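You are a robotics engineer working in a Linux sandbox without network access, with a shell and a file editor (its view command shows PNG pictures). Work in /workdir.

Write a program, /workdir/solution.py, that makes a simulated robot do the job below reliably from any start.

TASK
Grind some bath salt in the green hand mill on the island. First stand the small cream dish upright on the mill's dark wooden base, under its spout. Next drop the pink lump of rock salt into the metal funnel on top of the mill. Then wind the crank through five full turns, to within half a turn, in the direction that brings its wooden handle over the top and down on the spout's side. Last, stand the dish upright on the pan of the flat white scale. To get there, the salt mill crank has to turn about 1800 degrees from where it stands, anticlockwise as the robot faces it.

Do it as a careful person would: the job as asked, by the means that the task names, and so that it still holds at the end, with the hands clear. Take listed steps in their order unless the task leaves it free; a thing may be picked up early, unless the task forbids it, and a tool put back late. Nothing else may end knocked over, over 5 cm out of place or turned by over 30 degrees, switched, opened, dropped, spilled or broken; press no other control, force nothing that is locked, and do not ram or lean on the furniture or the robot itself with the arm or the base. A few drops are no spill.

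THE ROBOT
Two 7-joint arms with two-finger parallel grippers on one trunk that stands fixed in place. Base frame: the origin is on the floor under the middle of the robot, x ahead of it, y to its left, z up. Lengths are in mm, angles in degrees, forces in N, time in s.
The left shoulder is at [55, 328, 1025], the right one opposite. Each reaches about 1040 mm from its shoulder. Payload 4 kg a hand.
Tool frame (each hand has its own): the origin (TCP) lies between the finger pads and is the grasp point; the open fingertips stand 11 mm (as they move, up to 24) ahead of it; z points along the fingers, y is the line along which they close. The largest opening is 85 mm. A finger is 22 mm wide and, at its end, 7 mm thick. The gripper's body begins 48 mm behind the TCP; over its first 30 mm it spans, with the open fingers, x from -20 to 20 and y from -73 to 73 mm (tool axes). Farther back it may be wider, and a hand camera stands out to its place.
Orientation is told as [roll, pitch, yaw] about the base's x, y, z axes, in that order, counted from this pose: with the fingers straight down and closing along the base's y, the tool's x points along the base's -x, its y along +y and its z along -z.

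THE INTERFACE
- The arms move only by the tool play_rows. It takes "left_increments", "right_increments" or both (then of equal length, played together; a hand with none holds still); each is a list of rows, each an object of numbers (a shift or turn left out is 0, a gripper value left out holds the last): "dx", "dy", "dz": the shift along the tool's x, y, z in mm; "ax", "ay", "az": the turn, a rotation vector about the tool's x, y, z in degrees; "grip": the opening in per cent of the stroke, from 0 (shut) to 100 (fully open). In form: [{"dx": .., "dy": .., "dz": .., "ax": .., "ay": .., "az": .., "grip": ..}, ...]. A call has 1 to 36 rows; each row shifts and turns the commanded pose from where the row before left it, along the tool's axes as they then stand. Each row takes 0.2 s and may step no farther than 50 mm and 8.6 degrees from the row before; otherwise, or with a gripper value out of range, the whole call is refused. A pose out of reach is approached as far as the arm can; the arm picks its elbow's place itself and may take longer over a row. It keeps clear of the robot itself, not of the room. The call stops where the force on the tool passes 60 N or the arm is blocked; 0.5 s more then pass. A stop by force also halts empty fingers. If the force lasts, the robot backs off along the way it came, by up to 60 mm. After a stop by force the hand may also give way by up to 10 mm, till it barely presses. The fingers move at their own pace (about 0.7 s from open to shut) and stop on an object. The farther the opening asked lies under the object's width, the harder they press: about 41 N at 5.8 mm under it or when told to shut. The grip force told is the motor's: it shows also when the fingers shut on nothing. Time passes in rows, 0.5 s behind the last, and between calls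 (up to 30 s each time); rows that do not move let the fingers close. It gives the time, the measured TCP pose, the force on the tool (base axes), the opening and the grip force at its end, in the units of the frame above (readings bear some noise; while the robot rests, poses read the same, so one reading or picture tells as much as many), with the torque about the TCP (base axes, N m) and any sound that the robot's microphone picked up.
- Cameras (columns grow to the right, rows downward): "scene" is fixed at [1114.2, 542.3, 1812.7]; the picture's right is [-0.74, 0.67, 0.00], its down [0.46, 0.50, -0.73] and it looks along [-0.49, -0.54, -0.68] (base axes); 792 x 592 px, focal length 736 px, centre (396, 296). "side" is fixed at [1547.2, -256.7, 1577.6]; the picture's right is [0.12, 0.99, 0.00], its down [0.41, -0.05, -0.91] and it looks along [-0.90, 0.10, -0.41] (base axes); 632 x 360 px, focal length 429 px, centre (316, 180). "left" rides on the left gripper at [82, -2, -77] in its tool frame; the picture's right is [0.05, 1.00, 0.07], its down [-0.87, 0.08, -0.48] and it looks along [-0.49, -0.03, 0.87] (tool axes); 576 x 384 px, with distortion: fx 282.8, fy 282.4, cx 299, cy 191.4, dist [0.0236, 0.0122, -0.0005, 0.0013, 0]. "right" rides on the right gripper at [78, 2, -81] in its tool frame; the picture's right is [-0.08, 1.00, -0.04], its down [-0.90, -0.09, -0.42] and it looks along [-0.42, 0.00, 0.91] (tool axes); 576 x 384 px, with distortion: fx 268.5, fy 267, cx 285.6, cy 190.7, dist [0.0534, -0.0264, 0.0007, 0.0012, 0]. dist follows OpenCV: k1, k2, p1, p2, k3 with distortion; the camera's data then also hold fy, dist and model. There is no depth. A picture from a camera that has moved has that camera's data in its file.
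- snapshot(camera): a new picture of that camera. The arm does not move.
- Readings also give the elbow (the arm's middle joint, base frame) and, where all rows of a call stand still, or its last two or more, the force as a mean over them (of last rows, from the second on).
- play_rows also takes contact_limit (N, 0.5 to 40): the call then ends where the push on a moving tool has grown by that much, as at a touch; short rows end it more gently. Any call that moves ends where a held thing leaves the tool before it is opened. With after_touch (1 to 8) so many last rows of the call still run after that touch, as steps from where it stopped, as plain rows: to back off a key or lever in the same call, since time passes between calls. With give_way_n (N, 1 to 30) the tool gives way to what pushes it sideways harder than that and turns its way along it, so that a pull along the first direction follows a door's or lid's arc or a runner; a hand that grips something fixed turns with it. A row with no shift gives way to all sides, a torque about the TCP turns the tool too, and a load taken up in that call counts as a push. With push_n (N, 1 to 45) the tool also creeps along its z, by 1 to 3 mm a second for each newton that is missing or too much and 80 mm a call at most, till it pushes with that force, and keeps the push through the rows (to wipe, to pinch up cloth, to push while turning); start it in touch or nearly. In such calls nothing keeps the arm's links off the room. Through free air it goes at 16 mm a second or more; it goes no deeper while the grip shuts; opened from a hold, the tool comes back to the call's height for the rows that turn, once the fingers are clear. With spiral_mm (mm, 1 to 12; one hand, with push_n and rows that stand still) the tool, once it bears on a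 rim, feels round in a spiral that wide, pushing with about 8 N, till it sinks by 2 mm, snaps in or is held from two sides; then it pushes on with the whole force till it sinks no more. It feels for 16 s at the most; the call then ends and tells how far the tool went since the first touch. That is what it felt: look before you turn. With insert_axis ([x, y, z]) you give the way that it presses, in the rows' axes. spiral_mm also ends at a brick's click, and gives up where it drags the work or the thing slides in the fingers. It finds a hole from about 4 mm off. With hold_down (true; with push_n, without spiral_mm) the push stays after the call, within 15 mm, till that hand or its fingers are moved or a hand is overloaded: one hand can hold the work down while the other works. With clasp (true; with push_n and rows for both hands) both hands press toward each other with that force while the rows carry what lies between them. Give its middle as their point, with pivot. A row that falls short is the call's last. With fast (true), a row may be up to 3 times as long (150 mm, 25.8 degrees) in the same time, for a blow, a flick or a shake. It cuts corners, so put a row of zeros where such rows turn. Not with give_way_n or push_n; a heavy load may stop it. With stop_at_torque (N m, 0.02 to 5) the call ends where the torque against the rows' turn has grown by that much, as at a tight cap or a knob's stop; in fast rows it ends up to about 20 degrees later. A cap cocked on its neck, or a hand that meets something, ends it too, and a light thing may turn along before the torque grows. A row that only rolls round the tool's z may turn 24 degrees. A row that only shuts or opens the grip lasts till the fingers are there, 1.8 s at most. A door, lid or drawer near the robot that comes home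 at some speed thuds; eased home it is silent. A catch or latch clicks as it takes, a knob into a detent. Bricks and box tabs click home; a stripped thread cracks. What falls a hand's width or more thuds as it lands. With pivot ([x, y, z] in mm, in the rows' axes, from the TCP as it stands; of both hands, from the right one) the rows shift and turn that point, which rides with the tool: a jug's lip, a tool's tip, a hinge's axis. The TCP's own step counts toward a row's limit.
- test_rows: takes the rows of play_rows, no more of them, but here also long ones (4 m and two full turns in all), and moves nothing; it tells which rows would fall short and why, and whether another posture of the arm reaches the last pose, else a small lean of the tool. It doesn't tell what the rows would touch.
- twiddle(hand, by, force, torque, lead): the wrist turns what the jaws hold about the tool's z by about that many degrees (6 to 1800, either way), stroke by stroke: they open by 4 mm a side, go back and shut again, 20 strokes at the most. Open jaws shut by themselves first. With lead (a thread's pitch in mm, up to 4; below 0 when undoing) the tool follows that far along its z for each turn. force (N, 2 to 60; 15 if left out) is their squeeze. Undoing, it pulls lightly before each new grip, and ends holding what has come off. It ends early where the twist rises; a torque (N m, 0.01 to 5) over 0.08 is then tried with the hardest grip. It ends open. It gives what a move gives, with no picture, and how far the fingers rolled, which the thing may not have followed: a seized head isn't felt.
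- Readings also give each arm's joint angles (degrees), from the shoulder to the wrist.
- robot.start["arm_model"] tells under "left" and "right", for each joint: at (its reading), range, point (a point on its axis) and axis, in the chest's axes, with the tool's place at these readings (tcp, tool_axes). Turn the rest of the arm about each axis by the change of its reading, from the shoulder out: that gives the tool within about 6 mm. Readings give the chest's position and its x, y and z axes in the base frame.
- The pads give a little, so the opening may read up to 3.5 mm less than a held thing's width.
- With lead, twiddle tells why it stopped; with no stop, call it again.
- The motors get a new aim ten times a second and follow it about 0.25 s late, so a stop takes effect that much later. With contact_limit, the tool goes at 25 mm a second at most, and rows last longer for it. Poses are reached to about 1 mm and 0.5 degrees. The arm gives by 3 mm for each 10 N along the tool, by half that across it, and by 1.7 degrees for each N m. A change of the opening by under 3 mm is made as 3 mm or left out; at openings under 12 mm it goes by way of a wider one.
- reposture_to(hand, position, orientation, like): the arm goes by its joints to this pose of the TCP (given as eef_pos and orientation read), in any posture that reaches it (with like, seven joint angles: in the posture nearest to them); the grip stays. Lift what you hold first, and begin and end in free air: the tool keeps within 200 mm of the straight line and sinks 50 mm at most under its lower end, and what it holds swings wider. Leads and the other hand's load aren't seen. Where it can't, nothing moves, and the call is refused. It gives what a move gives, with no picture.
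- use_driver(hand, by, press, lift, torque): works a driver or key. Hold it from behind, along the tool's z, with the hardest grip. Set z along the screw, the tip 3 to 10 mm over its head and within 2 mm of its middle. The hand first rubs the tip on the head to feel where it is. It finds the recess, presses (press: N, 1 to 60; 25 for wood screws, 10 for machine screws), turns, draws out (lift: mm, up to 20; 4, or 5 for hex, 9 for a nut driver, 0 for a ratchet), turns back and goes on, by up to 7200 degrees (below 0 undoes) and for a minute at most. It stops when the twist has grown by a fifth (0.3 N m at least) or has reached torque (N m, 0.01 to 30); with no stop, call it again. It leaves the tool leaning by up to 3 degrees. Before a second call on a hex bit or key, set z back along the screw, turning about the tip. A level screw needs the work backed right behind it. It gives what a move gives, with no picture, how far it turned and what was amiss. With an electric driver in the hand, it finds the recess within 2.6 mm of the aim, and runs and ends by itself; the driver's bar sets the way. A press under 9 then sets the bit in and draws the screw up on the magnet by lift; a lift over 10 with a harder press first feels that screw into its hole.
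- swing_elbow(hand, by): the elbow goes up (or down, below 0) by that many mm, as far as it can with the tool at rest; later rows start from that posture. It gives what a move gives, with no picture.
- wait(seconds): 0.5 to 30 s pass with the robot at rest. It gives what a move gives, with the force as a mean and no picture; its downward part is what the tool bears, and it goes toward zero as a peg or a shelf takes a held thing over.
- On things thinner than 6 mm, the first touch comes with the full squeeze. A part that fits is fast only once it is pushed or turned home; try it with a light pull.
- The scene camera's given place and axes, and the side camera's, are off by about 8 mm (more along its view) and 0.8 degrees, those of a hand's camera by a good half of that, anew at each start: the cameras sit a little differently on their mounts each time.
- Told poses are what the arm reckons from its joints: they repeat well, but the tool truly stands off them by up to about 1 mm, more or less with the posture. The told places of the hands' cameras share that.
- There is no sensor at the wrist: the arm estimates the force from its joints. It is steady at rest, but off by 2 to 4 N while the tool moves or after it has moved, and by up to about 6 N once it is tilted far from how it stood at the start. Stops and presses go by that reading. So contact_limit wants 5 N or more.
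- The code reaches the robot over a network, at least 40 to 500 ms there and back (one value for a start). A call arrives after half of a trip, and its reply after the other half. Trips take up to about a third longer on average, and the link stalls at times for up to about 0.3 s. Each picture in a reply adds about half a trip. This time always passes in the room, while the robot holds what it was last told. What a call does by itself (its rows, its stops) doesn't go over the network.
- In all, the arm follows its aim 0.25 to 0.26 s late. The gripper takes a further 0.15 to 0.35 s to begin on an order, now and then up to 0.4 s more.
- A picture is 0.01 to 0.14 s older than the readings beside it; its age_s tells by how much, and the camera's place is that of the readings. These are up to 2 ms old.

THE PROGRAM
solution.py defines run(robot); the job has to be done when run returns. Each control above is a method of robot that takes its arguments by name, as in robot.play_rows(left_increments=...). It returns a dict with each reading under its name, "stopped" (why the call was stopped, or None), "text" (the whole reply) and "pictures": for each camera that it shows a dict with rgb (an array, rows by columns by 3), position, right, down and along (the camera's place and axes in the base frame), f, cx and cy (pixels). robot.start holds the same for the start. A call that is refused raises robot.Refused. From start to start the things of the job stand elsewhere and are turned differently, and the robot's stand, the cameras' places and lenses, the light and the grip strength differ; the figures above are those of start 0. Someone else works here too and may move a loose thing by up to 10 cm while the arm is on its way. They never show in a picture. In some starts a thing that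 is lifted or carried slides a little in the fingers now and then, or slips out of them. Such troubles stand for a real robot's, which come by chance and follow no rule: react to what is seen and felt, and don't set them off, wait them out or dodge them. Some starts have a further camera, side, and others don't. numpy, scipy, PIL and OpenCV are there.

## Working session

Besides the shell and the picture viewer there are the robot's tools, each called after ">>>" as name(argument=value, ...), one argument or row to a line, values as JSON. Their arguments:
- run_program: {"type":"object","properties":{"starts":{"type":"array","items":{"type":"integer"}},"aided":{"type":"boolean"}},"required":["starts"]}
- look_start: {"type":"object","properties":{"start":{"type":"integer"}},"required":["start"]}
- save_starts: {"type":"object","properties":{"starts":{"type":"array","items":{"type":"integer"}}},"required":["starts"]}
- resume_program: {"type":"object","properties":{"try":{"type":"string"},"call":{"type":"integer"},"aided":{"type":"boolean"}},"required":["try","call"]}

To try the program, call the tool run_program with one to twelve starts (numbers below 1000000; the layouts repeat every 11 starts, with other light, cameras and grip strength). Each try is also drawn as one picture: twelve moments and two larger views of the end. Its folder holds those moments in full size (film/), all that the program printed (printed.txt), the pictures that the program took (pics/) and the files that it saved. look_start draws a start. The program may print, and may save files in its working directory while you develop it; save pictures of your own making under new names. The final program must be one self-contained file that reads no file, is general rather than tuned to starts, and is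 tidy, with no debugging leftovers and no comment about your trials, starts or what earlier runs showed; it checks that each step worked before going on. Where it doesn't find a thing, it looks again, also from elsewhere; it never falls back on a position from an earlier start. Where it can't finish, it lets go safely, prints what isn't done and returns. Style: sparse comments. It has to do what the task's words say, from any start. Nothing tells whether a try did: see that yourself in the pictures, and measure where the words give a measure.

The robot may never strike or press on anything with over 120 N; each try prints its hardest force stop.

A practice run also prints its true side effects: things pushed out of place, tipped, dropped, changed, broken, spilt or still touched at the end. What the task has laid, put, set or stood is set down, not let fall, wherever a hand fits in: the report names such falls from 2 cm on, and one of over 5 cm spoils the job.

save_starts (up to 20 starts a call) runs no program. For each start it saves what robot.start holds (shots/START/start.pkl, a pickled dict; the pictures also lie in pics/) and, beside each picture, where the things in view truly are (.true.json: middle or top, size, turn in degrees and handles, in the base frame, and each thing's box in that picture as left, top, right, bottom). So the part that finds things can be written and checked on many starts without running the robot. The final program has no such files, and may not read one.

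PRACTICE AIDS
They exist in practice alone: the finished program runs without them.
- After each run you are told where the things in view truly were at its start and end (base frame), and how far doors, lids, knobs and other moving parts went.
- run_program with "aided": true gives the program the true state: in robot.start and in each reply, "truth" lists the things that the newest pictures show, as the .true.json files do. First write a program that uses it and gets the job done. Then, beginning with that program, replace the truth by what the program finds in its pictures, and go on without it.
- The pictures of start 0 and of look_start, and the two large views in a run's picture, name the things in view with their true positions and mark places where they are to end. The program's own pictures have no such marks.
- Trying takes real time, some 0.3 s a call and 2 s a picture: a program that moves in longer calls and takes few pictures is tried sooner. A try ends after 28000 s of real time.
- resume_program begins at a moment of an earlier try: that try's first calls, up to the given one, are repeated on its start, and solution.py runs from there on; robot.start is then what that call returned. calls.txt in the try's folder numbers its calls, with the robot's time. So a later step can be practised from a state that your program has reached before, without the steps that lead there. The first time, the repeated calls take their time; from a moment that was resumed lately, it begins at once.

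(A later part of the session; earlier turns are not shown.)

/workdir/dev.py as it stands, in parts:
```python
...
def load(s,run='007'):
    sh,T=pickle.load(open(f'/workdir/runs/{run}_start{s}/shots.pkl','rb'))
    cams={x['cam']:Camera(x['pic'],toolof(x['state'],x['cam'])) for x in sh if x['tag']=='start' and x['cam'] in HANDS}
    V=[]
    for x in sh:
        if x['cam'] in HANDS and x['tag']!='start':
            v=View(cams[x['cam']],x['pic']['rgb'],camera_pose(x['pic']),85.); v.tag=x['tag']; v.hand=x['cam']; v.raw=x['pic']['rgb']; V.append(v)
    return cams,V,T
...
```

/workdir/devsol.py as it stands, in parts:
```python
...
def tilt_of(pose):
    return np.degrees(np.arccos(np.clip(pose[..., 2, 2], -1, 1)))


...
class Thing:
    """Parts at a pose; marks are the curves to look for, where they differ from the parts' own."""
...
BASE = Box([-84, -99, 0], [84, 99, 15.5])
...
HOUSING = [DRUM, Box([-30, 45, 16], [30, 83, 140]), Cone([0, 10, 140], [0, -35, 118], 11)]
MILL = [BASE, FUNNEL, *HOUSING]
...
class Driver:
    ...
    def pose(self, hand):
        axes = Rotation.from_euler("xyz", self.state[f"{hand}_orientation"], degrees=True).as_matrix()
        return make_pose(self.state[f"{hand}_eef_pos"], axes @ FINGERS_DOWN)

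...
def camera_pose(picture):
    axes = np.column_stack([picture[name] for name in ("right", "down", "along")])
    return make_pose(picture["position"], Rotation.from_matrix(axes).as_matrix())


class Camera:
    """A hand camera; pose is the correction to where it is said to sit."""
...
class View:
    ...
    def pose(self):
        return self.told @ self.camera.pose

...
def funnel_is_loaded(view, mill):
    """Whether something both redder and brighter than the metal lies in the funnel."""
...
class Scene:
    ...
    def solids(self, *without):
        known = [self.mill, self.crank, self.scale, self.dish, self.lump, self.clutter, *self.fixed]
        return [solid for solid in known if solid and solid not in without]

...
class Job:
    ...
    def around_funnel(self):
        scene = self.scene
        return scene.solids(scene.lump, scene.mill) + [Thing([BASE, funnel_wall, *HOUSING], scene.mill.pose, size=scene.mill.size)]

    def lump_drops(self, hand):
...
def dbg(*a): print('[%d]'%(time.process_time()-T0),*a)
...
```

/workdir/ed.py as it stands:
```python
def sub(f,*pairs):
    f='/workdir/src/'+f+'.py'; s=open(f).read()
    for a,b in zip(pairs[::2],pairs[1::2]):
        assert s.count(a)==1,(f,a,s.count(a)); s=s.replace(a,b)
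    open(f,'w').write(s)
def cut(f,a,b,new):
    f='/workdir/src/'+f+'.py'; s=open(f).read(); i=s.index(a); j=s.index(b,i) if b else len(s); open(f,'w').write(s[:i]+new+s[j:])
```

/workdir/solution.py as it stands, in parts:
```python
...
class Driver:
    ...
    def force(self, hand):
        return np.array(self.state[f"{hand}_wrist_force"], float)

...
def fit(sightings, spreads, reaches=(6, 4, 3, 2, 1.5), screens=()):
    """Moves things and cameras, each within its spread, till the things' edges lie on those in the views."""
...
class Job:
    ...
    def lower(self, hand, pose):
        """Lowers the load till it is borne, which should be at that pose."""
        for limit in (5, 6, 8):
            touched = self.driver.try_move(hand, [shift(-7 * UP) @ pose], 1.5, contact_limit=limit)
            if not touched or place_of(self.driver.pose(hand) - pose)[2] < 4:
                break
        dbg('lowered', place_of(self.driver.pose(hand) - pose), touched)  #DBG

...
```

```bash
cd /workdir; cat src/a_head.py src/a_shapes.py
```

```text
"""Grind bath salt: dish under the spout, lump in the funnel, five turns, dish on the scale."""
import itertools
import math

import cv2
import numpy as np
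from scipy import ndimage
from scipy.spatial.transform import Rotation

HANDS = ("left", "right")
UP = np.array([0.0, 0.0, 1.0])
FINGERS_DOWN = np.diag([-1.0, 1.0, -1.0])
STROKE = 85.0


class Trouble(Exception):
    """A step did not work."""


class NoWay(Trouble):
    """No clear path was found, and nothing has moved."""


# ---------------------------------------------------------------- geometry

def norm(v):
    return np.linalg.norm(v, axis=-1)


def unit(v):
    v = np.asarray(v, float)
    return v / np.maximum(norm(v), 1e-9)[..., None]


def heading(degrees):
    a = np.radians(degrees)
    return np.stack([np.cos(a), np.sin(a), np.zeros_like(a)], -1)


def bearing(v):
    return np.degrees(np.arctan2(v[..., 1], v[..., 0]))


def wrap(degrees):
    return (degrees + 180.0) % 360.0 - 180.0


def turn(axis, degrees):
    """4 x 4 turns about one axis through the origin."""
    x, y, z = unit(axis)
    k = np.array([[0, -z, y, 0], [z, 0, -x, 0], [-y, x, 0, 0], [0, 0, 0, 0]])
    a = np.radians(np.asarray(degrees, float))[..., None, None]
    return np.eye(4) + np.sin(a) * k + (1 - np.cos(a)) * (k @ k)


def shift(v):
    v = np.asarray(v, float)
    pose = np.tile(np.eye(4), v.shape[:-1] + (1, 1))
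    pose[..., :3, 3] = v
    return pose


def make_pose(position, axes):
    pose = shift(np.broadcast_to(position, axes.shape[:-1]))
    pose[..., :3, :3] = axes
    return pose


def place_of(pose):
    return pose[..., :3, 3]


def tilt_of(pose):
    return np.degrees(np.arccos(np.clip(pose[..., 2, 2], -1, 1)))


def apply(pose, points):
    """Points (n x 3) taken through one pose or through each of many."""
    return np.asarray(points, float) @ np.swapaxes(pose[..., :3, :3], -1, -2) + pose[..., None, :3, 3]


def rotation_vector(matrix):
    flat = Rotation.from_matrix(matrix[..., :3, :3].reshape(-1, 3, 3)).as_rotvec(degrees=True)
    return flat.reshape(matrix.shape[:-2] + (3,))


def between(a, b, step, angle):
    """Evenly spaced poses after a, up to b."""
    move, spin = place_of(b) - place_of(a), rotation_vector(a[:3, :3].T @ b[:3, :3])
    count = max(1, math.ceil(norm(move) / step), math.ceil(norm(spin) / angle))
    share = np.arange(1, count + 1) / count
    return shift(share[:, None] * move) @ a @ turn(spin, share * norm(spin))


def densify(poses, step, angle):
    return np.concatenate([between(a, b, step, angle) for a, b in zip(poses[:-1], poses[1:])])


def through(start, vias, end):
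    """Broken lines from the start through each row of vias to the end."""
    knots = np.broadcast_arrays(start, *np.swapaxes(vias, 0, 1), end)
    legs = [np.linspace(a, b, 12, endpoint=False, axis=1) for a, b in zip(knots, knots[1:])]
    return np.concatenate([*legs, knots[-1][:, None]], 1)


def combinations(*values):
    return np.array(list(itertools.product(*values)), float).T


def ranked(cost, count):
    """Indices of the lowest finite costs."""
    order = np.argsort(cost, axis=None)[:count]
    return [np.unravel_index(i, cost.shape) for i in order if np.isfinite(cost.flat[i])]


def lattice(low, high, step):
    return np.stack(np.meshgrid(*(np.arange(a, b, step, float) for a, b in zip(low, high)), indexing="ij"), -1)


# ---------------------------------------------------------------- shapes
# A solid is called with points and gives their signed distance from it.

def outside(*gaps):
    return np.sqrt(sum(np.maximum(g, 0) ** 2 for g in gaps)) + np.minimum(np.maximum.reduce(gaps), 0)


def distance_to(solids, points):
    nearest = np.full(points.shape[:-1], 1e3)
    for solid in solids:
        nearest = np.minimum(nearest, solid(points))
    return nearest


def grown(solids, margin):
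    return lambda points: distance_to(solids, points) - margin


def line(a, b):
    return np.linspace(a, b, 2 + int(1.5 * norm(np.subtract(b, a)) ** 0.5))


class Box:
    def __init__(self, low, high):
        self.ends = np.array([low, high], float)

    def __call__(self, points):
        gap = np.abs(points - self.ends.mean(0)) - np.ptp(self.ends, axis=0) / 2
        return outside(gap[..., 0], gap[..., 1], gap[..., 2])

    def curves(self, eye):
        corners = np.unique(combinations(*self.ends.T).T, axis=0)
        return [line(a, b) for a, b in itertools.combinations(corners, 2) if (a != b).sum() == 1]


class Cone:
    def __init__(self, a, b, radius_a, radius_b=None):
        self.a, self.b = np.array(a, float), np.array(b, float)
        self.radii = np.array([radius_a, radius_b or radius_a], float)
        self.length, self.axis = norm(self.b - self.a), unit(self.b - self.a)
        self.slope = (self.radii[1] - self.radii[0]) / self.length

    def __call__(self, points):
        offset = points - self.a
        along = offset @ self.axis
        across = np.sqrt(np.maximum(np.einsum("...i,...i", offset, offset) - along ** 2, 0))
        side = across - self.radii[0] - self.slope * np.clip(along, 0, self.length)
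        return outside(side / math.hypot(1, self.slope), np.abs(along - self.length / 2) - self.length / 2)

    def curves(self, eye):
        """Both rims and the two lines along which the eye grazes the side."""
        offset = eye - self.a
        sideways = unit(np.cross(self.axis, offset + 1e-3))
        toward = np.cross(sideways, self.axis)
        graze = (self.radii[0] + self.slope * (offset @ self.axis)) / (offset @ toward)

        def rims(angles):
            spokes = np.outer(np.cos(angles), toward) + np.outer(np.sin(angles), sideways)
            return [self.a + self.radii[0] * spokes, self.b + self.radii[1] * spokes]

        sides = zip(*rims(math.acos(graze) * np.array([-1, 1]))) if abs(graze) < 1 else []
        return rims(np.linspace(0, 2 * np.pi, int(8 * self.radii.max() ** 0.5))) + [line(a, b) for a, b in sides]


class Thing:
    """Parts at a pose; marks are the curves to look for, where they differ from the parts' own."""

    def __init__(self, parts, pose, marks=None, size=1.0):
        self.parts, self.pose, self.marks, self.size = parts, pose, marks, size

    def __call__(self, points):
        return self.size * distance_to(self.parts, self.local(points))

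    def local(self, points):
        return (points - self.place) @ self.pose[:3, :3] / self.size

    def at(self, points):
        return self.size * np.asarray(points, float) @ self.pose[:3, :3].T + self.place

    @property
    def place(self):
        return place_of(self.pose)

    def moved(self, pose):
        return Thing(self.parts, pose, self.marks, self.size)

    def edges(self, eye, screens=()):
        """Points on the edges that the eye sees, and the edges' directions."""
        tails, heads = self.at(segments(self.marks or sum((part.curves(self.local(eye)) for part in self.parts), [])))
        points = (heads + tails) / 2
        seen = in_sight(points, eye, [self, *screens])
        return points[seen], unit(heads - tails)[seen]


def segments(curves):
    return np.concatenate([[curve[:-1], curve[1:]] for curve in curves], 1)


def in_sight(points, eye, screens):
    steps = np.linspace(1, 18, 22)[:, None] ** 2
    return distance_to(screens, points[..., None, :] + steps * unit(eye - points)[..., None, :]).min(-1) > -0.3


def ring(centre, radius):
    return centre + radius * heading(np.linspace(0, 360, int(9 * radius ** 0.5)))


def rectangle(centre, half, trim=0.0):
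    corners = centre + np.array([[-1, -1, 0], [1, -1, 0], [1, 1, 0], [-1, 1, 0], [-1, -1, 0]]) * [*half, 0]
    return [line(a + trim * unit(b - a), b - trim * unit(b - a)) for a, b in zip(corners, corners[1:])]


# The mill's x runs along its shaft toward the handle, and its spout points along -y.
SHAFT = np.array([0.0, 40.0, 152.0])
THROW = 90.0
STAND = np.array([0.0, -43.0, 16.0])
BASE = Box([-84, -99, 0], [84, 99, 15.5])
FUNNEL = Cone([0, 25.5, 190], [0, 25.5, 256], 25, 62)
DRUM = Cone(SHAFT - [45, 0, 0], SHAFT + [45, 0, 0], 40)
HOUSING = [DRUM, Box([-30, 45, 16], [30, 83, 140]), Cone([0, 10, 140], [0, -35, 118], 11)]
MILL = [BASE, FUNNEL, *HOUSING]
MILL_MARKS = [ring(FUNNEL.b, FUNNEL.radii[1]), *rectangle(STAND * UP, BASE.ends[1, :2])]
HANDLE = Cone([84, 0, THROW], [142, 0, THROW], 11)
CRANK = [HANDLE, Cone([45, 0, 0], [70, 0, 0], 5), Cone([70, 0, 0], [70, 0, THROW], 4.5)]
SWEEP = Cone([45, 0, 0], [142, 0, 0], THROW + 11)

RIM = np.array([48.0, 0.0, 40.0])
DISH = [Cone([0, 0, 0], [0, 0, 18], 27, 42), Cone([0, 0, 18], RIM * UP, 42, RIM[0])]
DISH_MARKS = [ring(RIM * UP, RIM[0])]

LUMP = [Cone([0, 0, -10], [0, 0, 10], 13)]

PAN = np.array([0.0, 18.0, 18.0])
SCALE = [Box([-85, -110, 0], [85, 110, 18])]
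SCALE_MARKS = [*rectangle(PAN * UP, (85, 110), 16), *rectangle([0, -83, 18], (29, 11.5)), ring([55, -85, 18], 9)]

RAIL = [Box([-800, -30, 90], [700, 30, 160])]
RAIL_MARKS = [np.linspace([-700, y, z], [500, y, z], 25) for y, z in ((-30, 90), (-30, 160), (30, 160))]

PAD_MARKS = [line(a, b) * [1, side, 1] for side in (-1, 1) for a, b in (
    ([-11, 42.7, -24], [-11, 42.7, 2]), ([11, 44.1, -24], [11, 44.1, 2]), ([11, 49.3, -24], [11, 49.3, 2]),
    ([-7, 42.5, 8.3], [7, 42.5, 8.3]), ([11, 44.5, -28.1], [11, 49, -28.1]), ([11, 44, 6.3], [11, 49, 6.3]))]


def funnel_wall(points):
    return np.maximum(FUNNEL(points), -2 - Cone(FUNNEL.a, 3 * FUNNEL.b - 2 * FUNNEL.a, 25, 136)(points))
```

```bash
cd /workdir; cat src/b_arm.py src/c_view.py
```

```text
# ---------------------------------------------------------------- the arms

def fingertip(opening):
    """How far the fingertips stand ahead of the TCP."""
    return math.sqrt(57.0 ** 2 - (opening / 2 - 5.5) ** 2) - 32.4


def hand_balls(opening):
    """Balls (x, y, z, radius) that cover the hand, in the tool frame."""
    pad, tip = opening / 2, fingertip(opening)
    knuckle = np.array([55 + 7 * opening / STROKE, -63 - 24 * opening / STROKE])
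    joint = np.array([pad + 25, tip - 51])
    balls = [(0, 0, -72, 30), (0, 0, -100, 44), (0, 0, -135, 44), (0, 0, -175, 48), (0, 0, -220, 50),
             (0, 0, -265, 56), (87, 0, -94, 29), (60, 0, -115, 18), (-46, 0, -120, 27)]
    for side in (-1, 1):
        balls += [(x, side * (pad + 3.5), tip - 4, 4.5) for x in (-7.5, 7.5)]
        balls += [(x, side * (pad + 5), tip - 22, 7) for x in (-6, 6)]
        balls += [(x, side * (pad + 9), tip - 46, 10) for x in (-11, 11)]
        balls += [(0, side * y, z, 14) for y, z in np.linspace(joint - [4, 0], knuckle - [4, 0], 3)]
        balls.append((58, side * 28, -152, 26))
    return np.array(balls, float)


class Arm:
    """Kinematics of one arm; every method takes batches."""

    def __init__(self, start, hand):
        model = start["arm_model"][hand]
        chest = make_pose(start["chest position"], np.array(start["chest axes"], float).T)
        self.hand = hand
        self.limits = np.array(model["range"], float)
        self.zero = np.array(model["at"], float)
        self.points = apply(chest, model["point"])
        self.axes = unit(np.array(model["axis"]) @ chest[:3, :3].T)
        self.tool = chest @ make_pose(model["tcp"], np.array(model["tool_axes"], float).T)
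        tool, points, axes = self.forward(np.zeros(7))
        self.signs = np.round(axes.sum(-1))
        self.shoulder = np.append(points[0, :2], points[1, 2])
        self.lengths = np.diff([*points[[1, 3, 5], 2], tool[2, 3]])
        self.upright = make_pose(np.zeros(3), tool[:3, :3])
        self.parked = self.posture(40 if hand == "left" else -40, -8, 70, 88)

    def forward(self, joints):
        """The tool's pose, and each joint's point and axis."""
        link = shift(np.zeros(joints.shape[:-1] + (3,)))
        points, axes = [], []
        for i, (point, axis) in enumerate(zip(self.points, self.axes)):
            points.append(link[..., :3, :3] @ point + place_of(link))
            axes.append(link[..., :3, :3] @ axis)
            step = turn(axis, joints[..., i] - self.zero[i])
            step[..., :3, 3] = point - step[..., :3, :3] @ point
            link = link @ step
        return link @ self.tool, np.stack(points, -2), np.stack(axes, -2)

    def follow(self, joints, pose, rounds=3):
        """The least change of the joints that reaches the pose, and by how far it misses."""
        for left in range(rounds, -1, -1):
            tool, points, axes = self.forward(joints)
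            spin = 0.5 * np.cross(tool[..., :3, :3], pose[..., :3, :3], axis=-2).sum(-1)
            error = np.concatenate([(place_of(pose) - place_of(tool)) / 1000, spin], -1)
            if not left:
                return joints, 1000 * norm(error)
            rates = np.concatenate([np.cross(axes, place_of(tool)[..., None, :] - points) / 1000, axes], -1)
            square = np.swapaxes(rates, -1, -2) @ rates + 1e-5 * np.eye(6)
            change = np.degrees(rates @ np.linalg.solve(square, error[..., None]))[..., 0]
            joints = joints + np.clip(change, -25, 25)

    def track(self, joints, paths):
        """Joints and spare travel along paths of poses (... x steps x 4 x 4)."""
        joints = np.broadcast_to(joints, paths.shape[:-3] + (7,))
        trail, spare = [], []
        for i in range(paths.shape[-3]):
            joints, miss = self.follow(joints, paths[..., i, :, :])
            trail.append(joints)
            spare.append(self.spare(joints, miss))
        return np.stack(trail, -2), np.stack(spare, -1)

    def inverse(self, pose):
        """Elbow-up joints for the pose, and their spare travel."""
        upper, fore, hand = self.lengths
        wrist = place_of(pose) - hand * pose[..., :3, 2] - self.shoulder
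        cosine = (norm(wrist) ** 2 - upper ** 2 - fore ** 2) / (2 * upper * fore)
        elbow = np.arccos(np.clip(cosine, -0.9, 0.995))
        lean = np.arccos(unit(wrist)[..., 2]) - np.arctan2(fore * np.sin(elbow), upper + fore * np.cos(elbow))
        forearm = turn(UP, bearing(wrist)) @ turn([0, 1, 0], np.degrees(lean + elbow))
        rest = np.swapaxes(forearm, -1, -2) @ pose @ self.upright.T
        twist = bearing(rest[..., :2, 2])
        way = np.where(np.abs(twist) > 115, -1.0, 1.0)
        joints = self.signs * np.stack([
            bearing(wrist), np.degrees(lean), np.zeros_like(lean), np.degrees(elbow),
            wrap(twist + 90 * (1 - way)), way * np.degrees(np.arccos(np.clip(rest[..., 2, 2], -1, 1))),
            np.degrees(np.arctan2(way * rest[..., 2, 1], -way * rest[..., 2, 0]))], -1)
        joints, miss = self.follow(joints, pose, 2)
        return joints, self.spare(joints, miss)

    def spare(self, joints, miss=0.0):
        """Degrees left to the nearest joint's end; an almost straight elbow counts as an end."""
        left = np.minimum(joints - self.limits[:, 0], self.limits[:, 1] - joints).min(-1)
        return np.where(miss < 2.0, np.minimum(left, (joints[..., 3] - 14) / 2), -99.0)

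    def balls(self, joints, hold):
        """Centres and radii of balls that cover the hand, its load and the arm."""
        tool, points, _ = self.forward(joints)
        local = np.vstack([hand_balls(hold.opening), hold.balls])
        shoulder, elbow, wrist = (points[..., i, None, :] for i in (1, 3, 5))
        share = np.linspace(0, 1, 6)[:, None]
        limbs = np.concatenate([wrist + share * (elbow - wrist), elbow + share[1:4] * (shoulder - elbow)], -2)
        return (np.concatenate([apply(tool, local[:, :3]), limbs], -2),
                np.append(local[:, 3], np.full(limbs.shape[-2], 72.0)))

    def gaps(self, joints, solids, opening):
        centres, radii = self.balls(joints, Hold(opening))
        return distance_to(solids, centres) - radii

    def posture(self, facing, lean, elbow, wrist):
        return self.signs * np.array([facing, lean, 0, elbow, 0, wrist, 0], float)


class Driver:
    """Moves the arms and keeps the newest readings."""

    def __init__(self, robot):
        self.robot = robot
        self.state = robot.start
        self.arms = {hand: Arm(robot.start, hand) for hand in HANDS}
        self.first_pictures = {hand: (robot.start["pictures"][hand], self.pose(hand)) for hand in HANDS}
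        self.proven_vias = np.zeros((0, 3, 4))
        self.random = np.random.default_rng(0)

    def pose(self, hand):
        axes = Rotation.from_euler("xyz", self.state[f"{hand}_orientation"], degrees=True).as_matrix()
        return make_pose(self.state[f"{hand}_eef_pos"], axes @ FINGERS_DOWN)

    def joints(self, hand):
        return np.array(self.state[f"{hand}_joint angles"], float)

    def opening(self, hand):
        return float(np.clip(self.state[f"{hand}_grip_width"], 0, STROKE))

    def force(self, hand):
        return np.array(self.state[f"{hand}_wrist_force"], float)

    def rest(self, seconds=0.5):
        self.state = self.robot.wait(seconds=seconds)

    def play(self, hand, rows, **options):
        self.state = self.robot.play_rows(**{f"{hand}_increments": rows}, **options)
        dbg_state(self, hand, len(rows))  #DBG

    def try_move(self, hand, poses, step=35.0, angle=7.0, origin=None, **options):
        """Goes through the poses; tells why it stopped early, or None."""
        origin = self.pose(hand) if origin is None else origin
        path = np.array([origin, *densify([origin, *poses], step, angle)])
        steps = np.linalg.inv(path[:-1]) @ path[1:]
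        rows = [dict(zip(("dx", "dy", "dz", "ax", "ay", "az"), map(float, (*move, *spin))))
                for move, spin in zip(place_of(steps), rotation_vector(steps))]
        for first in range(0, len(rows), 36):
            self.play(hand, rows[first:first + 36], **options)
            if self.state["stopped"]:
                return str(self.state["stopped"])
            if any("out of reach" in name for name in self.state):
                return "out of reach"
        return None

    def move(self, hand, poses, step=35.0, angle=7.0, **options):
        stopped = self.try_move(hand, poses, step, angle, **options)
        if stopped:
            raise Trouble(f"the {hand} arm stopped ({stopped})")

    def grip(self, hand, opening):
        self.play(hand, [{"grip": float(np.clip(100 * opening / STROKE, 0, 100))}, {}, {}])

    def repose(self, hand, joints):
        pose = self.arms[hand].forward(joints)[0]
        angles = Rotation.from_matrix(pose[:3, :3] @ FINGERS_DOWN).as_euler("xyz", degrees=True)
        self.state = self.robot.reposture_to(hand=hand, position=place_of(pose).tolist(),
                                             orientation=angles.tolist(), like=joints.tolist())
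        dbg_state(self, hand, 'repose')  #DBG

    def own_body(self, hand):
        """The mast and the other arm, which is parked."""
        other = self.arms[HANDS[hand == "left"]]
        tool, points, _ = other.forward(other.parked)
        corners = [points[0], points[1], points[3], points[5], place_of(tool)]
        limbs = [Cone(a - 50 * unit(b - a), b + 50 * unit(b - a), radius)
                 for a, b, radius in zip(corners, corners[1:], (70, 70, 70, 115))]
        return limbs + [Cone(800 * UP, 1900 * UP, 70)]

    def strain(self, hand, poses, solids, opening):
        """Joints for tool poses, and a cost that grows near joint ends and solids; infinite where it can't be done."""
        arm = self.arms[hand]
        joints, spare = arm.inverse(poses)
        cost, reached = np.full(spare.shape, np.inf), spare > 3
        gaps = arm.gaps(joints[reached], solids + self.own_body(hand), opening)
        crowding = np.sqrt(np.exp(-np.maximum(gaps, 0) / 6).sum(-1))
        cost[reached] = np.where(gaps.min(-1) > 2, 40 / spare[reached] + 6 * crowding, np.inf)
        return joints, cost

    def faults(self, hand, start, paths, solids, hold, room):
        """How far each path of tool poses falls short of room and of joint travel; near its ends less room will do."""
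        arm = self.arms[hand]
        trails, spare = arm.track(start, paths)
        centres, radii = arm.balls(trails, hold)
        gaps = distance_to(solids + self.own_body(hand), centres) - radii
        first, last = (gaps[:, [i]].min(-1, keepdims=True) - 2 + 0.12 * norm(centres - centres[:, [i]]) for i in (0, -1))
        wanted = np.minimum(room, np.minimum(first, np.maximum(last, 0)))
        stiff = np.clip(min(2.5, arm.spare(start) - 1) - spare, 0, 30)
        return (np.maximum(wanted - gaps, 0).max(-1) + stiff).sum(1)

    def best_path(self, hand, start, build, vias, scatter, solids, hold, room, polish=0):
        """Varies the best vias till the path built from them is free of faults, and then for so many rounds more;
        gives the path and the vias, or None."""
        shares = list(np.linspace(0.4, 1, 10))
        while shares:
            paths, cost = build(vias)
            faults = self.faults(hand, start, paths, solids, hold, shares[-1] * room)
            order = np.lexsort((cost, faults))
            if faults[order[0]]:
                shares.pop()
            elif polish:
                polish, scatter = polish - 1, 0.9 * np.array(scatter)
            else:
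                return paths[order[0]], vias[order[0]]
            vias = vias[np.resize(order[:8], len(vias))]
            vias[8:] += self.random.normal(0, self.random.uniform(0.1, 1, (len(vias) - 8, 1, 1)) * scatter, vias[8:].shape)
        return None

    def run_along(self, hand, path, step, **options):
        kept = [self.pose(hand)]
        for pose, after in zip(path[:-1], path[1:]):
            if len(between(kept[-1], after, step, 7.5)) > 1:
                kept.append(pose)
        self.move(hand, [*kept[1:], path[-1]], step, 7.5, **options)

    def travel(self, hand, goal, solids):
        """Brings the empty hand to the goal's joints without touching the solids."""
        arm, start, count = self.arms[hand], self.joints(hand), 60

        def build(vias):
            trails = through(start, vias, goal)
            return arm.forward(trails)[0], norm(np.diff(trails, axis=1)).sum(1)

        raised = [arm.posture(arm.signs[0] * q[0] + arm.signs[2] * q[2], 0, 65, 85) for q in (start, goal)]
        vias = [start, goal] + self.random.uniform(0, 0.4, (count, 2, 1)) * [goal - start, start - goal]
        vias[..., :6] += (self.random.uniform(0, 1, (count, 2, 1)) ** 2 * (raised - vias))[..., :6]
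        vias[0] = np.linspace(start, goal, 4)[1:3]
        found = self.best_path(hand, start, build, vias, [8, 8, 0, 12, 15, 15, 25], solids, Hold(self.opening(hand)), 45)
        if not found:
            raise NoWay(f"there is no clear way for the {hand} arm")
        self.run_along(hand, found[0], 45)

    def park(self, hand, solids):
        arm = self.arms[hand]
        if len(between(self.pose(hand), arm.forward(arm.parked)[0], 20, 10)) > 1:
            self.travel(hand, arm.parked, solids)
        if np.abs(self.joints(hand) - arm.parked).max() > 15:
            self.repose(hand, arm.parked)

    def go(self, hand, goal, solids):
        self.park(HANDS[hand == "left"], solids)
        self.travel(hand, goal, solids)

    def carry_path(self, hand, start, hold, goal, solids, worktop):
        """Tool poses that take a held thing to its goal pose, if it can be done low and over the worktop."""
        origin, count = self.arms[hand].forward(start)[0] @ hold.pose, 100
        a, b, spin = place_of(origin), place_of(goal), rotation_vector(goal @ np.linalg.inv(origin))

        def build(vias):
            trails = through(np.append(a, 0), vias, np.append(b, 1))
            places, axes = trails[..., :3], turn(spin, norm(spin) * trails[..., 3]) @ origin
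            height = worktop.local(places)[..., 2]
            overhang = worktop(places - (height[..., None] + 100) * UP) + 70
            risk = 1 + height / 40 + np.clip(overhang / 7, 0, 15)
            cost = (norm(np.diff(places, axis=1)) * risk[:, 1:]).sum(1)
            return make_pose(places, axes[..., :3, :3]) @ np.linalg.inv(hold.pose), cost

        shares = np.sort(np.clip(self.random.uniform([-0.3, 0.1, 0.7], [0.3, 0.9, 1.3], (count, 3)), 0, 1))
        vias = np.dstack([a + shares[..., None] * (b - a), shares])
        detour = self.random.normal(0, 110, (count, 1, 2)) + self.random.normal(0, 70, (count, 3, 2))
        vias[..., :2] += detour * self.random.uniform(0, 1, (count, 1, 1))
        top = max(a[2], b[2]) + self.random.uniform(0, 130, (count, 1))
        vias[..., 2] += np.clip(self.random.uniform(-0.5, 1.5, (count, 3)), 0, 1) * (top - vias[..., 2])
        vias[:len(self.proven_vias)] = self.proven_vias
        found = self.best_path(hand, start, build, vias, [70, 70, 30, 0.25], solids, hold, 20, polish=12)
        if not found:
            return None
        self.proven_vias = np.array([found[1], *self.proven_vias[:5]])
        return found[0]


class Hold:
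    """The fingers' opening, and the pose and the covering balls of what they hold."""

    def __init__(self, opening, pose=np.eye(4), balls=np.zeros((0, 4))):
        self.opening, self.pose = opening, pose
        self.balls = np.column_stack([apply(pose, balls[:, :3]), balls[:, 3]])


# ---------------------------------------------------------------- pictures

def blur(image, sigma):
    return cv2.GaussianBlur(np.asarray(image, np.float32), (0, 0), sigma)


def sample(image, pixels):
    """An image's values at an array of pixels; zero outside it."""
    maps = np.resize(pixels.astype(np.float32), (pixels.size // 1024 + 1, 512, 2))
    return np.resize(cv2.remap(image, maps, None, cv2.INTER_LINEAR), pixels.shape[:-1] + image.shape[2:])


def camera_pose(picture):
    axes = np.column_stack([picture[name] for name in ("right", "down", "along")])
    return make_pose(picture["position"], Rotation.from_matrix(axes).as_matrix())


class Camera:
    """A hand camera; pose is the correction to where it is said to sit."""

    def __init__(self, picture, tool):
        self.mount = np.linalg.inv(tool) @ camera_pose(picture)
        self.focal = np.array([picture["f"], picture.get("fy", picture["f"])])
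        self.centre = np.array([picture["cx"], picture["cy"]]) - 0.5
        self.distortion = picture.get("dist", np.zeros(5))
        self.shape = picture["rgb"].shape[:2]
        self.pose, self.size = np.eye(4), 1.0

    def project(self, points):
        """Pixels of points given in the camera's own frame."""
        x, y = np.moveaxis(points[..., :2] / np.maximum(points[..., 2:], 1.0), -1, 0)
        k1, k2, p1, p2, k3 = self.distortion
        r = np.minimum(x * x + y * y, 2.5)
        gain = 1 + r * (k1 + r * (k2 + r * k3)) + 2 * np.clip(p1 * y + p2 * x, -0.1, 0.1)
        return self.centre + self.focal * np.stack([x * gain + p2 * r, y * gain + p1 * r], -1)

    def past_fingers(self, opening):
        """One where the picture shows the room, zero where it shows the hand."""
        mask = np.ones(self.shape, np.float32)
        pad, tip = opening / 2, fingertip(opening)
        blocks = [((-13, 13), (pad - 2, pad + 15), (tip - 40, tip - 2)),
                  ((-21, 21), (pad - 3, pad + 40), (tip - 60, tip - 39)),
                  ((-30, 30), (-1, 75), (-70, -62))]
        for block, side in itertools.product(blocks, (-1, 1)):
            corners = apply(np.linalg.inv(self.mount @ self.pose), combinations(*block).T * [1, side, 1])
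            cv2.fillConvexPoly(mask, cv2.convexHull(self.project(corners).astype(np.int32)), 0)
        return mask


class View:
    def __init__(self, camera, rgb, told, opening=None):
        self.camera, self.told = camera, told
        self.rgb = blur(rgb, 0.7)
        self.open = np.ones(camera.shape, np.float32) if opening is None else camera.past_fingers(opening)
        dy, dx = np.gradient(self.rgb, axis=(0, 1)) / (self.rgb.mean(-1, keepdims=True) + 30)
        xx, yy, xy = ((a * b).sum(-1, keepdims=True) for a, b in ((dx, dx), (dy, dy), (dx, dy)))
        self.grain = blur(np.dstack([yy - xx, -2 * xy]) / (xx + yy + 0.04 ** 2), 1.5)

    @property
    def pose(self):
        return self.told @ self.camera.pose

    @property
    def eye(self):
        return place_of(self.pose)

    def project(self, points):
        return self.camera.project((points - self.eye) @ self.pose[:3, :3])

    def colours(self, points):
        """The colours at the points, and which of the points are in the picture."""
        pixels = self.project(points)
        return sample(self.rgb, pixels), sample(self.open, pixels) > 0.99

    def shows(self, points, screens=()):
        """The share of the points that are in the picture and not behind the screens."""
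        return np.mean(self.colours(points)[1] & in_sight(points, self.eye, screens))

    def support(self, marks, poses):
        """For each pose, how well edges in the picture run along the marks."""
        tails, heads = (self.project(apply(poses, ends)) for ends in segments(marks))
        x, y = np.moveaxis(unit(heads - tails), -1, 0)
        grain = sample(self.grain * self.open[..., None], (heads + tails) / 2)
        return np.mean(grain[..., 0] * (x * x - y * y) + grain[..., 1] * 2 * x * y, -1)

    def match(self, thing, reach, screens=()):
        """Points on a thing's edges; for each its pixels per mm across the edge, its gap to the seen edge, its weight."""
        points, directions = thing.edges(self.eye, screens)
        shown = self.colours(points)[1] if len(points) else []
        points, directions = points[shown], directions[shown]
        if not len(points):
            return points, points, np.zeros(0), np.zeros(0)
        pixels = self.project(points)
        rates = (self.project(points[:, None] + 0.1 * np.eye(3)) - pixels[:, None]) / 0.1
        along = unit(np.einsum("ni,nij->nj", directions, rates))
        across = along[:, ::-1] * [-1, 1]
        steps = np.arange(-2 * reach, 2 * reach + 0.1, 0.5)
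        scan = pixels[:, None] + steps[:, None] * across[:, None]
        strips = np.array([sample(self.rgb, scan + k * along[:, None]) for k in (-1.5, 0, 1.5)])
        change = norm(np.gradient(strips.mean(0), 0.5, axis=1))
        doubt = 0.04 * (strips.mean((0, -1)) + 30) + 0.7 * norm(strips[2] - strips[0])
        strength = (ndimage.minimum_filter1d(sample(self.open, scan), 5) > 0.99) * change ** 2 / (change ** 2 + doubt ** 2)
        before, peak, after = change[:, :-2], change[:, 1:-1], change[:, 2:]
        weight = (peak > before) * (peak >= after) * strength[:, 1:-1]
        gaps = steps[1:-1] + 0.25 * (after - before) / np.maximum(2 * peak - before - after, 1e-3)
        best = np.arange(len(points)), (weight * np.exp(-0.5 * (steps[1:-1] / reach) ** 2)).argmax(1)
        return points, np.einsum("nij,nj->ni", rates, across), gaps[best], weight[best]


def agreement(views, thing, screens=(), play=0):
    """The share of a thing's edges that the views bear out; with play, each may see it about so many mm elsewhere."""
    matches = []
    for view in views:
        seen = thing.moved(thing.pose)
        if play:
            fit([(view, seen)], {seen: [play, play, 0, 0, 0, 0, 0]}, (4, 2), screens)
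        matches.append(view.match(seen, 2, screens)[2:])
    gaps, weights = np.hstack(matches)
    return np.sum(weights * np.exp(-0.5 * (gaps / 1.5) ** 2)) / (len(gaps) + 10)


def leverage(points, rates, pose):
    """Pixels that edge points move for a shift (mm), a turn (degrees) and a growth (per cent) at the pose."""
    arms, rates = (points - place_of(pose)) @ pose[:3, :3], rates @ pose[:3, :3]
    return np.column_stack([rates, np.radians(np.cross(arms, rates)), np.sum(arms * rates, 1) / 100])


def fit(sightings, spreads, reaches=(6, 4, 3, 2, 1.5), screens=()):
    """Moves things and cameras, each within its spread, till the things' edges lie on those in the views."""
    spread = np.concatenate(list(spreads.values()))
    taken = np.zeros(len(spread))
    for reach in reaches:
        rows, gaps, weights = [], [], []
        for view, thing in sightings:
            points, rates, gap, weight = view.match(thing, reach, screens)
            blocks = {thing: leverage(points, rates, thing.pose), view.camera: -leverage(points, rates, view.pose)}
            rows.append(spread * np.hstack([blocks.get(free, np.zeros((len(gap), 7))) for free in spreads]))
            gaps.append(gap)
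            weights.append(weight)
        rows, gaps, weights = map(np.concatenate, (rows, gaps, weights))
        step = np.zeros(len(spread))
        for scale in reach * np.array([2, 1, 0.6, 0.4, 0.4]):
            trust = rows.T * (0.3 * weights / (1 + ((gaps - rows @ step) / scale) ** 2))
            step = np.linalg.solve(trust @ rows + np.eye(len(step)), trust @ gaps - taken)
        taken += step
        for free, change in zip(spreads, (step * spread).reshape(-1, 7)):
            free.pose = free.pose @ shift(change[:3]) @ turn(change[3:6], norm(change[3:6]))
            free.size *= 1 + change[6] / 100
```

```bash
cd /workdir; cat build.sh; python3 - <<'E'
from ed import *
sub('b_arm','''    def force(self, hand):
        return np.array(self.state[f"{hand}_wrist_force"], float)

''','')
E
grep -n "force(" src/dbg.py; sh build.sh final; cat > unused.py <<'E'
import ast,re,collections
src=open('solution.py').read(); t=ast.parse(src)
used=collections.Counter()
for n in ast.walk(t):
    if isinstance(n,ast.Name) and isinstance(n.ctx,ast.Load): used[n.id]+=1
    if isinstance(n,ast.Attribute) and isinstance(n.ctx,ast.Load): used[n.attr]+=1
for n in ast.walk(t):
    if isinstance(n,(ast.FunctionDef,ast.ClassDef)) and not used[n.name] and not n.name.startswith('__'): print('unused def',n.name)
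    if isinstance(n,ast.Attribute) and isinstance(n.ctx,ast.Store) and not used[n.attr]: print('unused attr',n.attr)
    if isinstance(n,ast.FunctionDef):
        loads={m.id for m in ast.walk(n) if isinstance(m,ast.Name) and isinstance(m.ctx,ast.Load)}
        st={m.id for m in ast.walk(n) if isinstance(m,ast.Name) and isinstance(m.ctx,ast.Store)}|{a.arg for a in n.args.args}
        if st-loads-{'_','self'}: print('unused local',n.name,st-loads-{'_','self'})
for n in t.body:
    if isinstance(n,ast.Assign):
        for m in ast.walk(n.targets[0]):
            if isinstance(m,ast.Name) and not used[m.id]: print('unused const',m.id)
print(len(src.splitlines()),'lines; longest',max(map(len,src.splitlines())), 'dbg' in src.lower(), re.findall(r'\n{4,}',src))
print([i+1 for i,l in enumerate(src.splitlines()) if len(l)>125])
E
python3 unused.py; cat rep.sh marg.sh
```

```text
cd /workdir/src; cat a_head.py a_shapes.py b_arm.py c_view.py d_find.py e_scene.py f_job.py > /tmp/all.py
if [ "$1" = final ]; then grep -v '#DBG' /tmp/all.py > ../solution.py; else cat /tmp/all.py dbg.py > ../solution.py; fi
cat /tmp/all.py dbg.py > ../devsol.py
unused def tilt_of
unused def run
unused local curves {'eye'}
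unused local five_turns {'again'}
unused local dish_on_scale {'again'}
unused local stand_clear {'again'}
1569 lines; longest 131 False []
[1038, 1344]
# rep.sh run : short report per start
for d in runs/$1_start*; do echo "== $d"; grep -v '^   [0-9P]' $d/printed.txt | grep -E 'Trouble|Done|Not done|held|funnel|wound|File|Error|crank plan|lowered|pinch' | grep -v STEP | sed -E 's/^\[[0-9]*\] //; s/stopped in row [0-9]+ \((left|right) hand\): //; s/the force on the tool changed.*/T/; s/; the commanded.*//; s/\.0([,)])/\1/g; s/crank plan //; s/(wound [0-9]+)\.[0-9]*/\1/; s/held ([0-9.]+) \[[^]]*\]/h \1/; s/lowered \[.* (-?[0-9.]+) ?\]/low \1/' | cut -c1-130 | tr '\n' ';' | sed 's/  */ /g' | cut -c1-${2:-900}; echo; done
# detection margins per start
python3 - "$@" <<'P'
import sys,glob,re
for r in sys.argv[1:]:
  for d in sorted(glob.glob(f'runs/{r}_start*')):
    o={}
    for l in open(d+'/printed.txt'):
        m=re.match(r'\[\d+\] (mill|scale|dish|lump|crank|again) ([\[\d].*)',l)
        if not m: continue
        k,t=m.groups()
        if k=='lump': v=[int(x) for x in re.findall(r'\], (\d+)\)',t)]
        elif k in('crank','again'): v=[round(100*float(t.split()[0]))]
        else: v=[int(x) for x in re.findall(r'(\d+)\.',t)]
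        o.setdefault(k,[]).append(max(v,default=0))
    print(d[14:],*(f"{k[0]} "+(','.join(map(str,v)) if k in('mill','scale','lump') else ','.join(map(str,sorted(v)[:2]))) for k,v in o.items()),end=' | ')
P
echo
```

```bash
cd /workdir; sed -n '1038p;1344p' solution.py; python3 - <<'E'
from ed import *
t='''def tilt_of(pose):
    return np.degrees(np.arccos(np.clip(pose[..., 2, 2], -1, 1)))


'''
sub('a_head',t,'')
open('src/dbg.py','a').write('\n\n'+t)
sub('f_job','''        return scene.solids(scene.lump, scene.mill) + [Thing([BASE, funnel_wall, *HOUSING], scene.mill.pose, size=scene.mill.size)]
''','''        hollow = Thing([BASE, funnel_wall, *HOUSING], scene.mill.pose, size=scene.mill.size)
        return scene.solids(scene.lump, scene.mill) + [hollow]
''')
E
sh build.sh final; awk 'length>122 {print FILENAME": "FNR": "length}' solution.py; sh build.sh; export OMP_NUM_THREADS=1 OPENBLAS_NUM_THREADS=1; cat > t28.py <<'E'
import glob,pickle,sys
import devsol
from devsol import *
devsol.dbg=lambda *a: print(a[1:],end=' ')
for d in sorted(glob.glob('runs/01[89]_start*')):
    try: sh,cal=pickle.load(open(d+'/shots.pkl','rb'))
    except Exception: continue
    for i,x in enumerate(sh):
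        if 'lump_is_in' not in x.get('tag',''): continue
        c=Camera(x['pic'],x['tool']); c.pose=cal[x['cam']]; view=View(c,x['pic']['rgb'],camera_pose(x['pic']),x['opening'])
        p,k=sh[min(i+1,len(sh)-1)]['things']['mill']; mill=Thing(MILL,p,None,k)
        funnel_is_loaded(view,mill)
    print(d)
E
python3 t28.py | sed 's/np.float64//g; s/[()]//g'
```

```text
        fit(pads + list(itertools.product(self.views, (self.mill, self.scale))), spreads, (6, 4, 3, 3, 2, 2, 1.5), [self.mill])
        return scene.solids(scene.lump, scene.mill) + [Thing([BASE, funnel_wall, *HOUSING], scene.mill.pose, size=scene.mill.size)]
solution.py: 483: 123
solution.py: 658: 123
solution.py: 1034: 127
solution.py: 1344: 123
solution.py: 1415: 123
runs/018_start0
0.0, 1.0 0.0, 1.0 0.89, 1.0 runs/018_start1
runs/018_start2
0.0, 1.0 0.0, 1.0 runs/018_start7
0.0, 1.0 0.0, 1.0 0.83, 1.0 runs/018_start8
0.69, 1.0 runs/018_start9
0.0, 1.0 0.0, 1.0 0.82, 1.0 runs/019_start10
0.0, 1.0 0.0, 1.0 0.51, 1.0 runs/019_start2
0.0, 1.0 0.0, 1.0 0.0, 1.0 0.0, 1.0 0.0, 1.0 0.0, 1.0 runs/019_start3
0.81, 1.0 runs/019_start4
0.0, 1.0 0.0, 1.0 0.67, 1.0 runs/019_start5
0.67, 1.0 0.66, 1.0 0.65, 1.0 0.66, 1.0 0.69, 1.0 0.66, 1.0 0.66, 1.0 0.68, 1.0 runs/019_start7
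```

```bash
cd /workdir; python3 - <<'E'
from ed import *
sub('e_scene','''        fit(pads + list(itertools.product(self.views, (self.mill, self.scale))), spreads, (6, 4, 3, 3, 2, 2, 1.5), [self.mill])
''','''        sightings = pads + list(itertools.product(self.views, (self.mill, self.scale)))
        fit(sightings, spreads, (6, 4, 3, 3, 2, 2, 1.5), [self.mill])
''')
E
sh build.sh; tail -5 solution.py; python3 -c "import solution"
```

```text
def tilt_of(pose):
    return np.degrees(np.arccos(np.clip(pose[..., 2, 2], -1, 1)))
```

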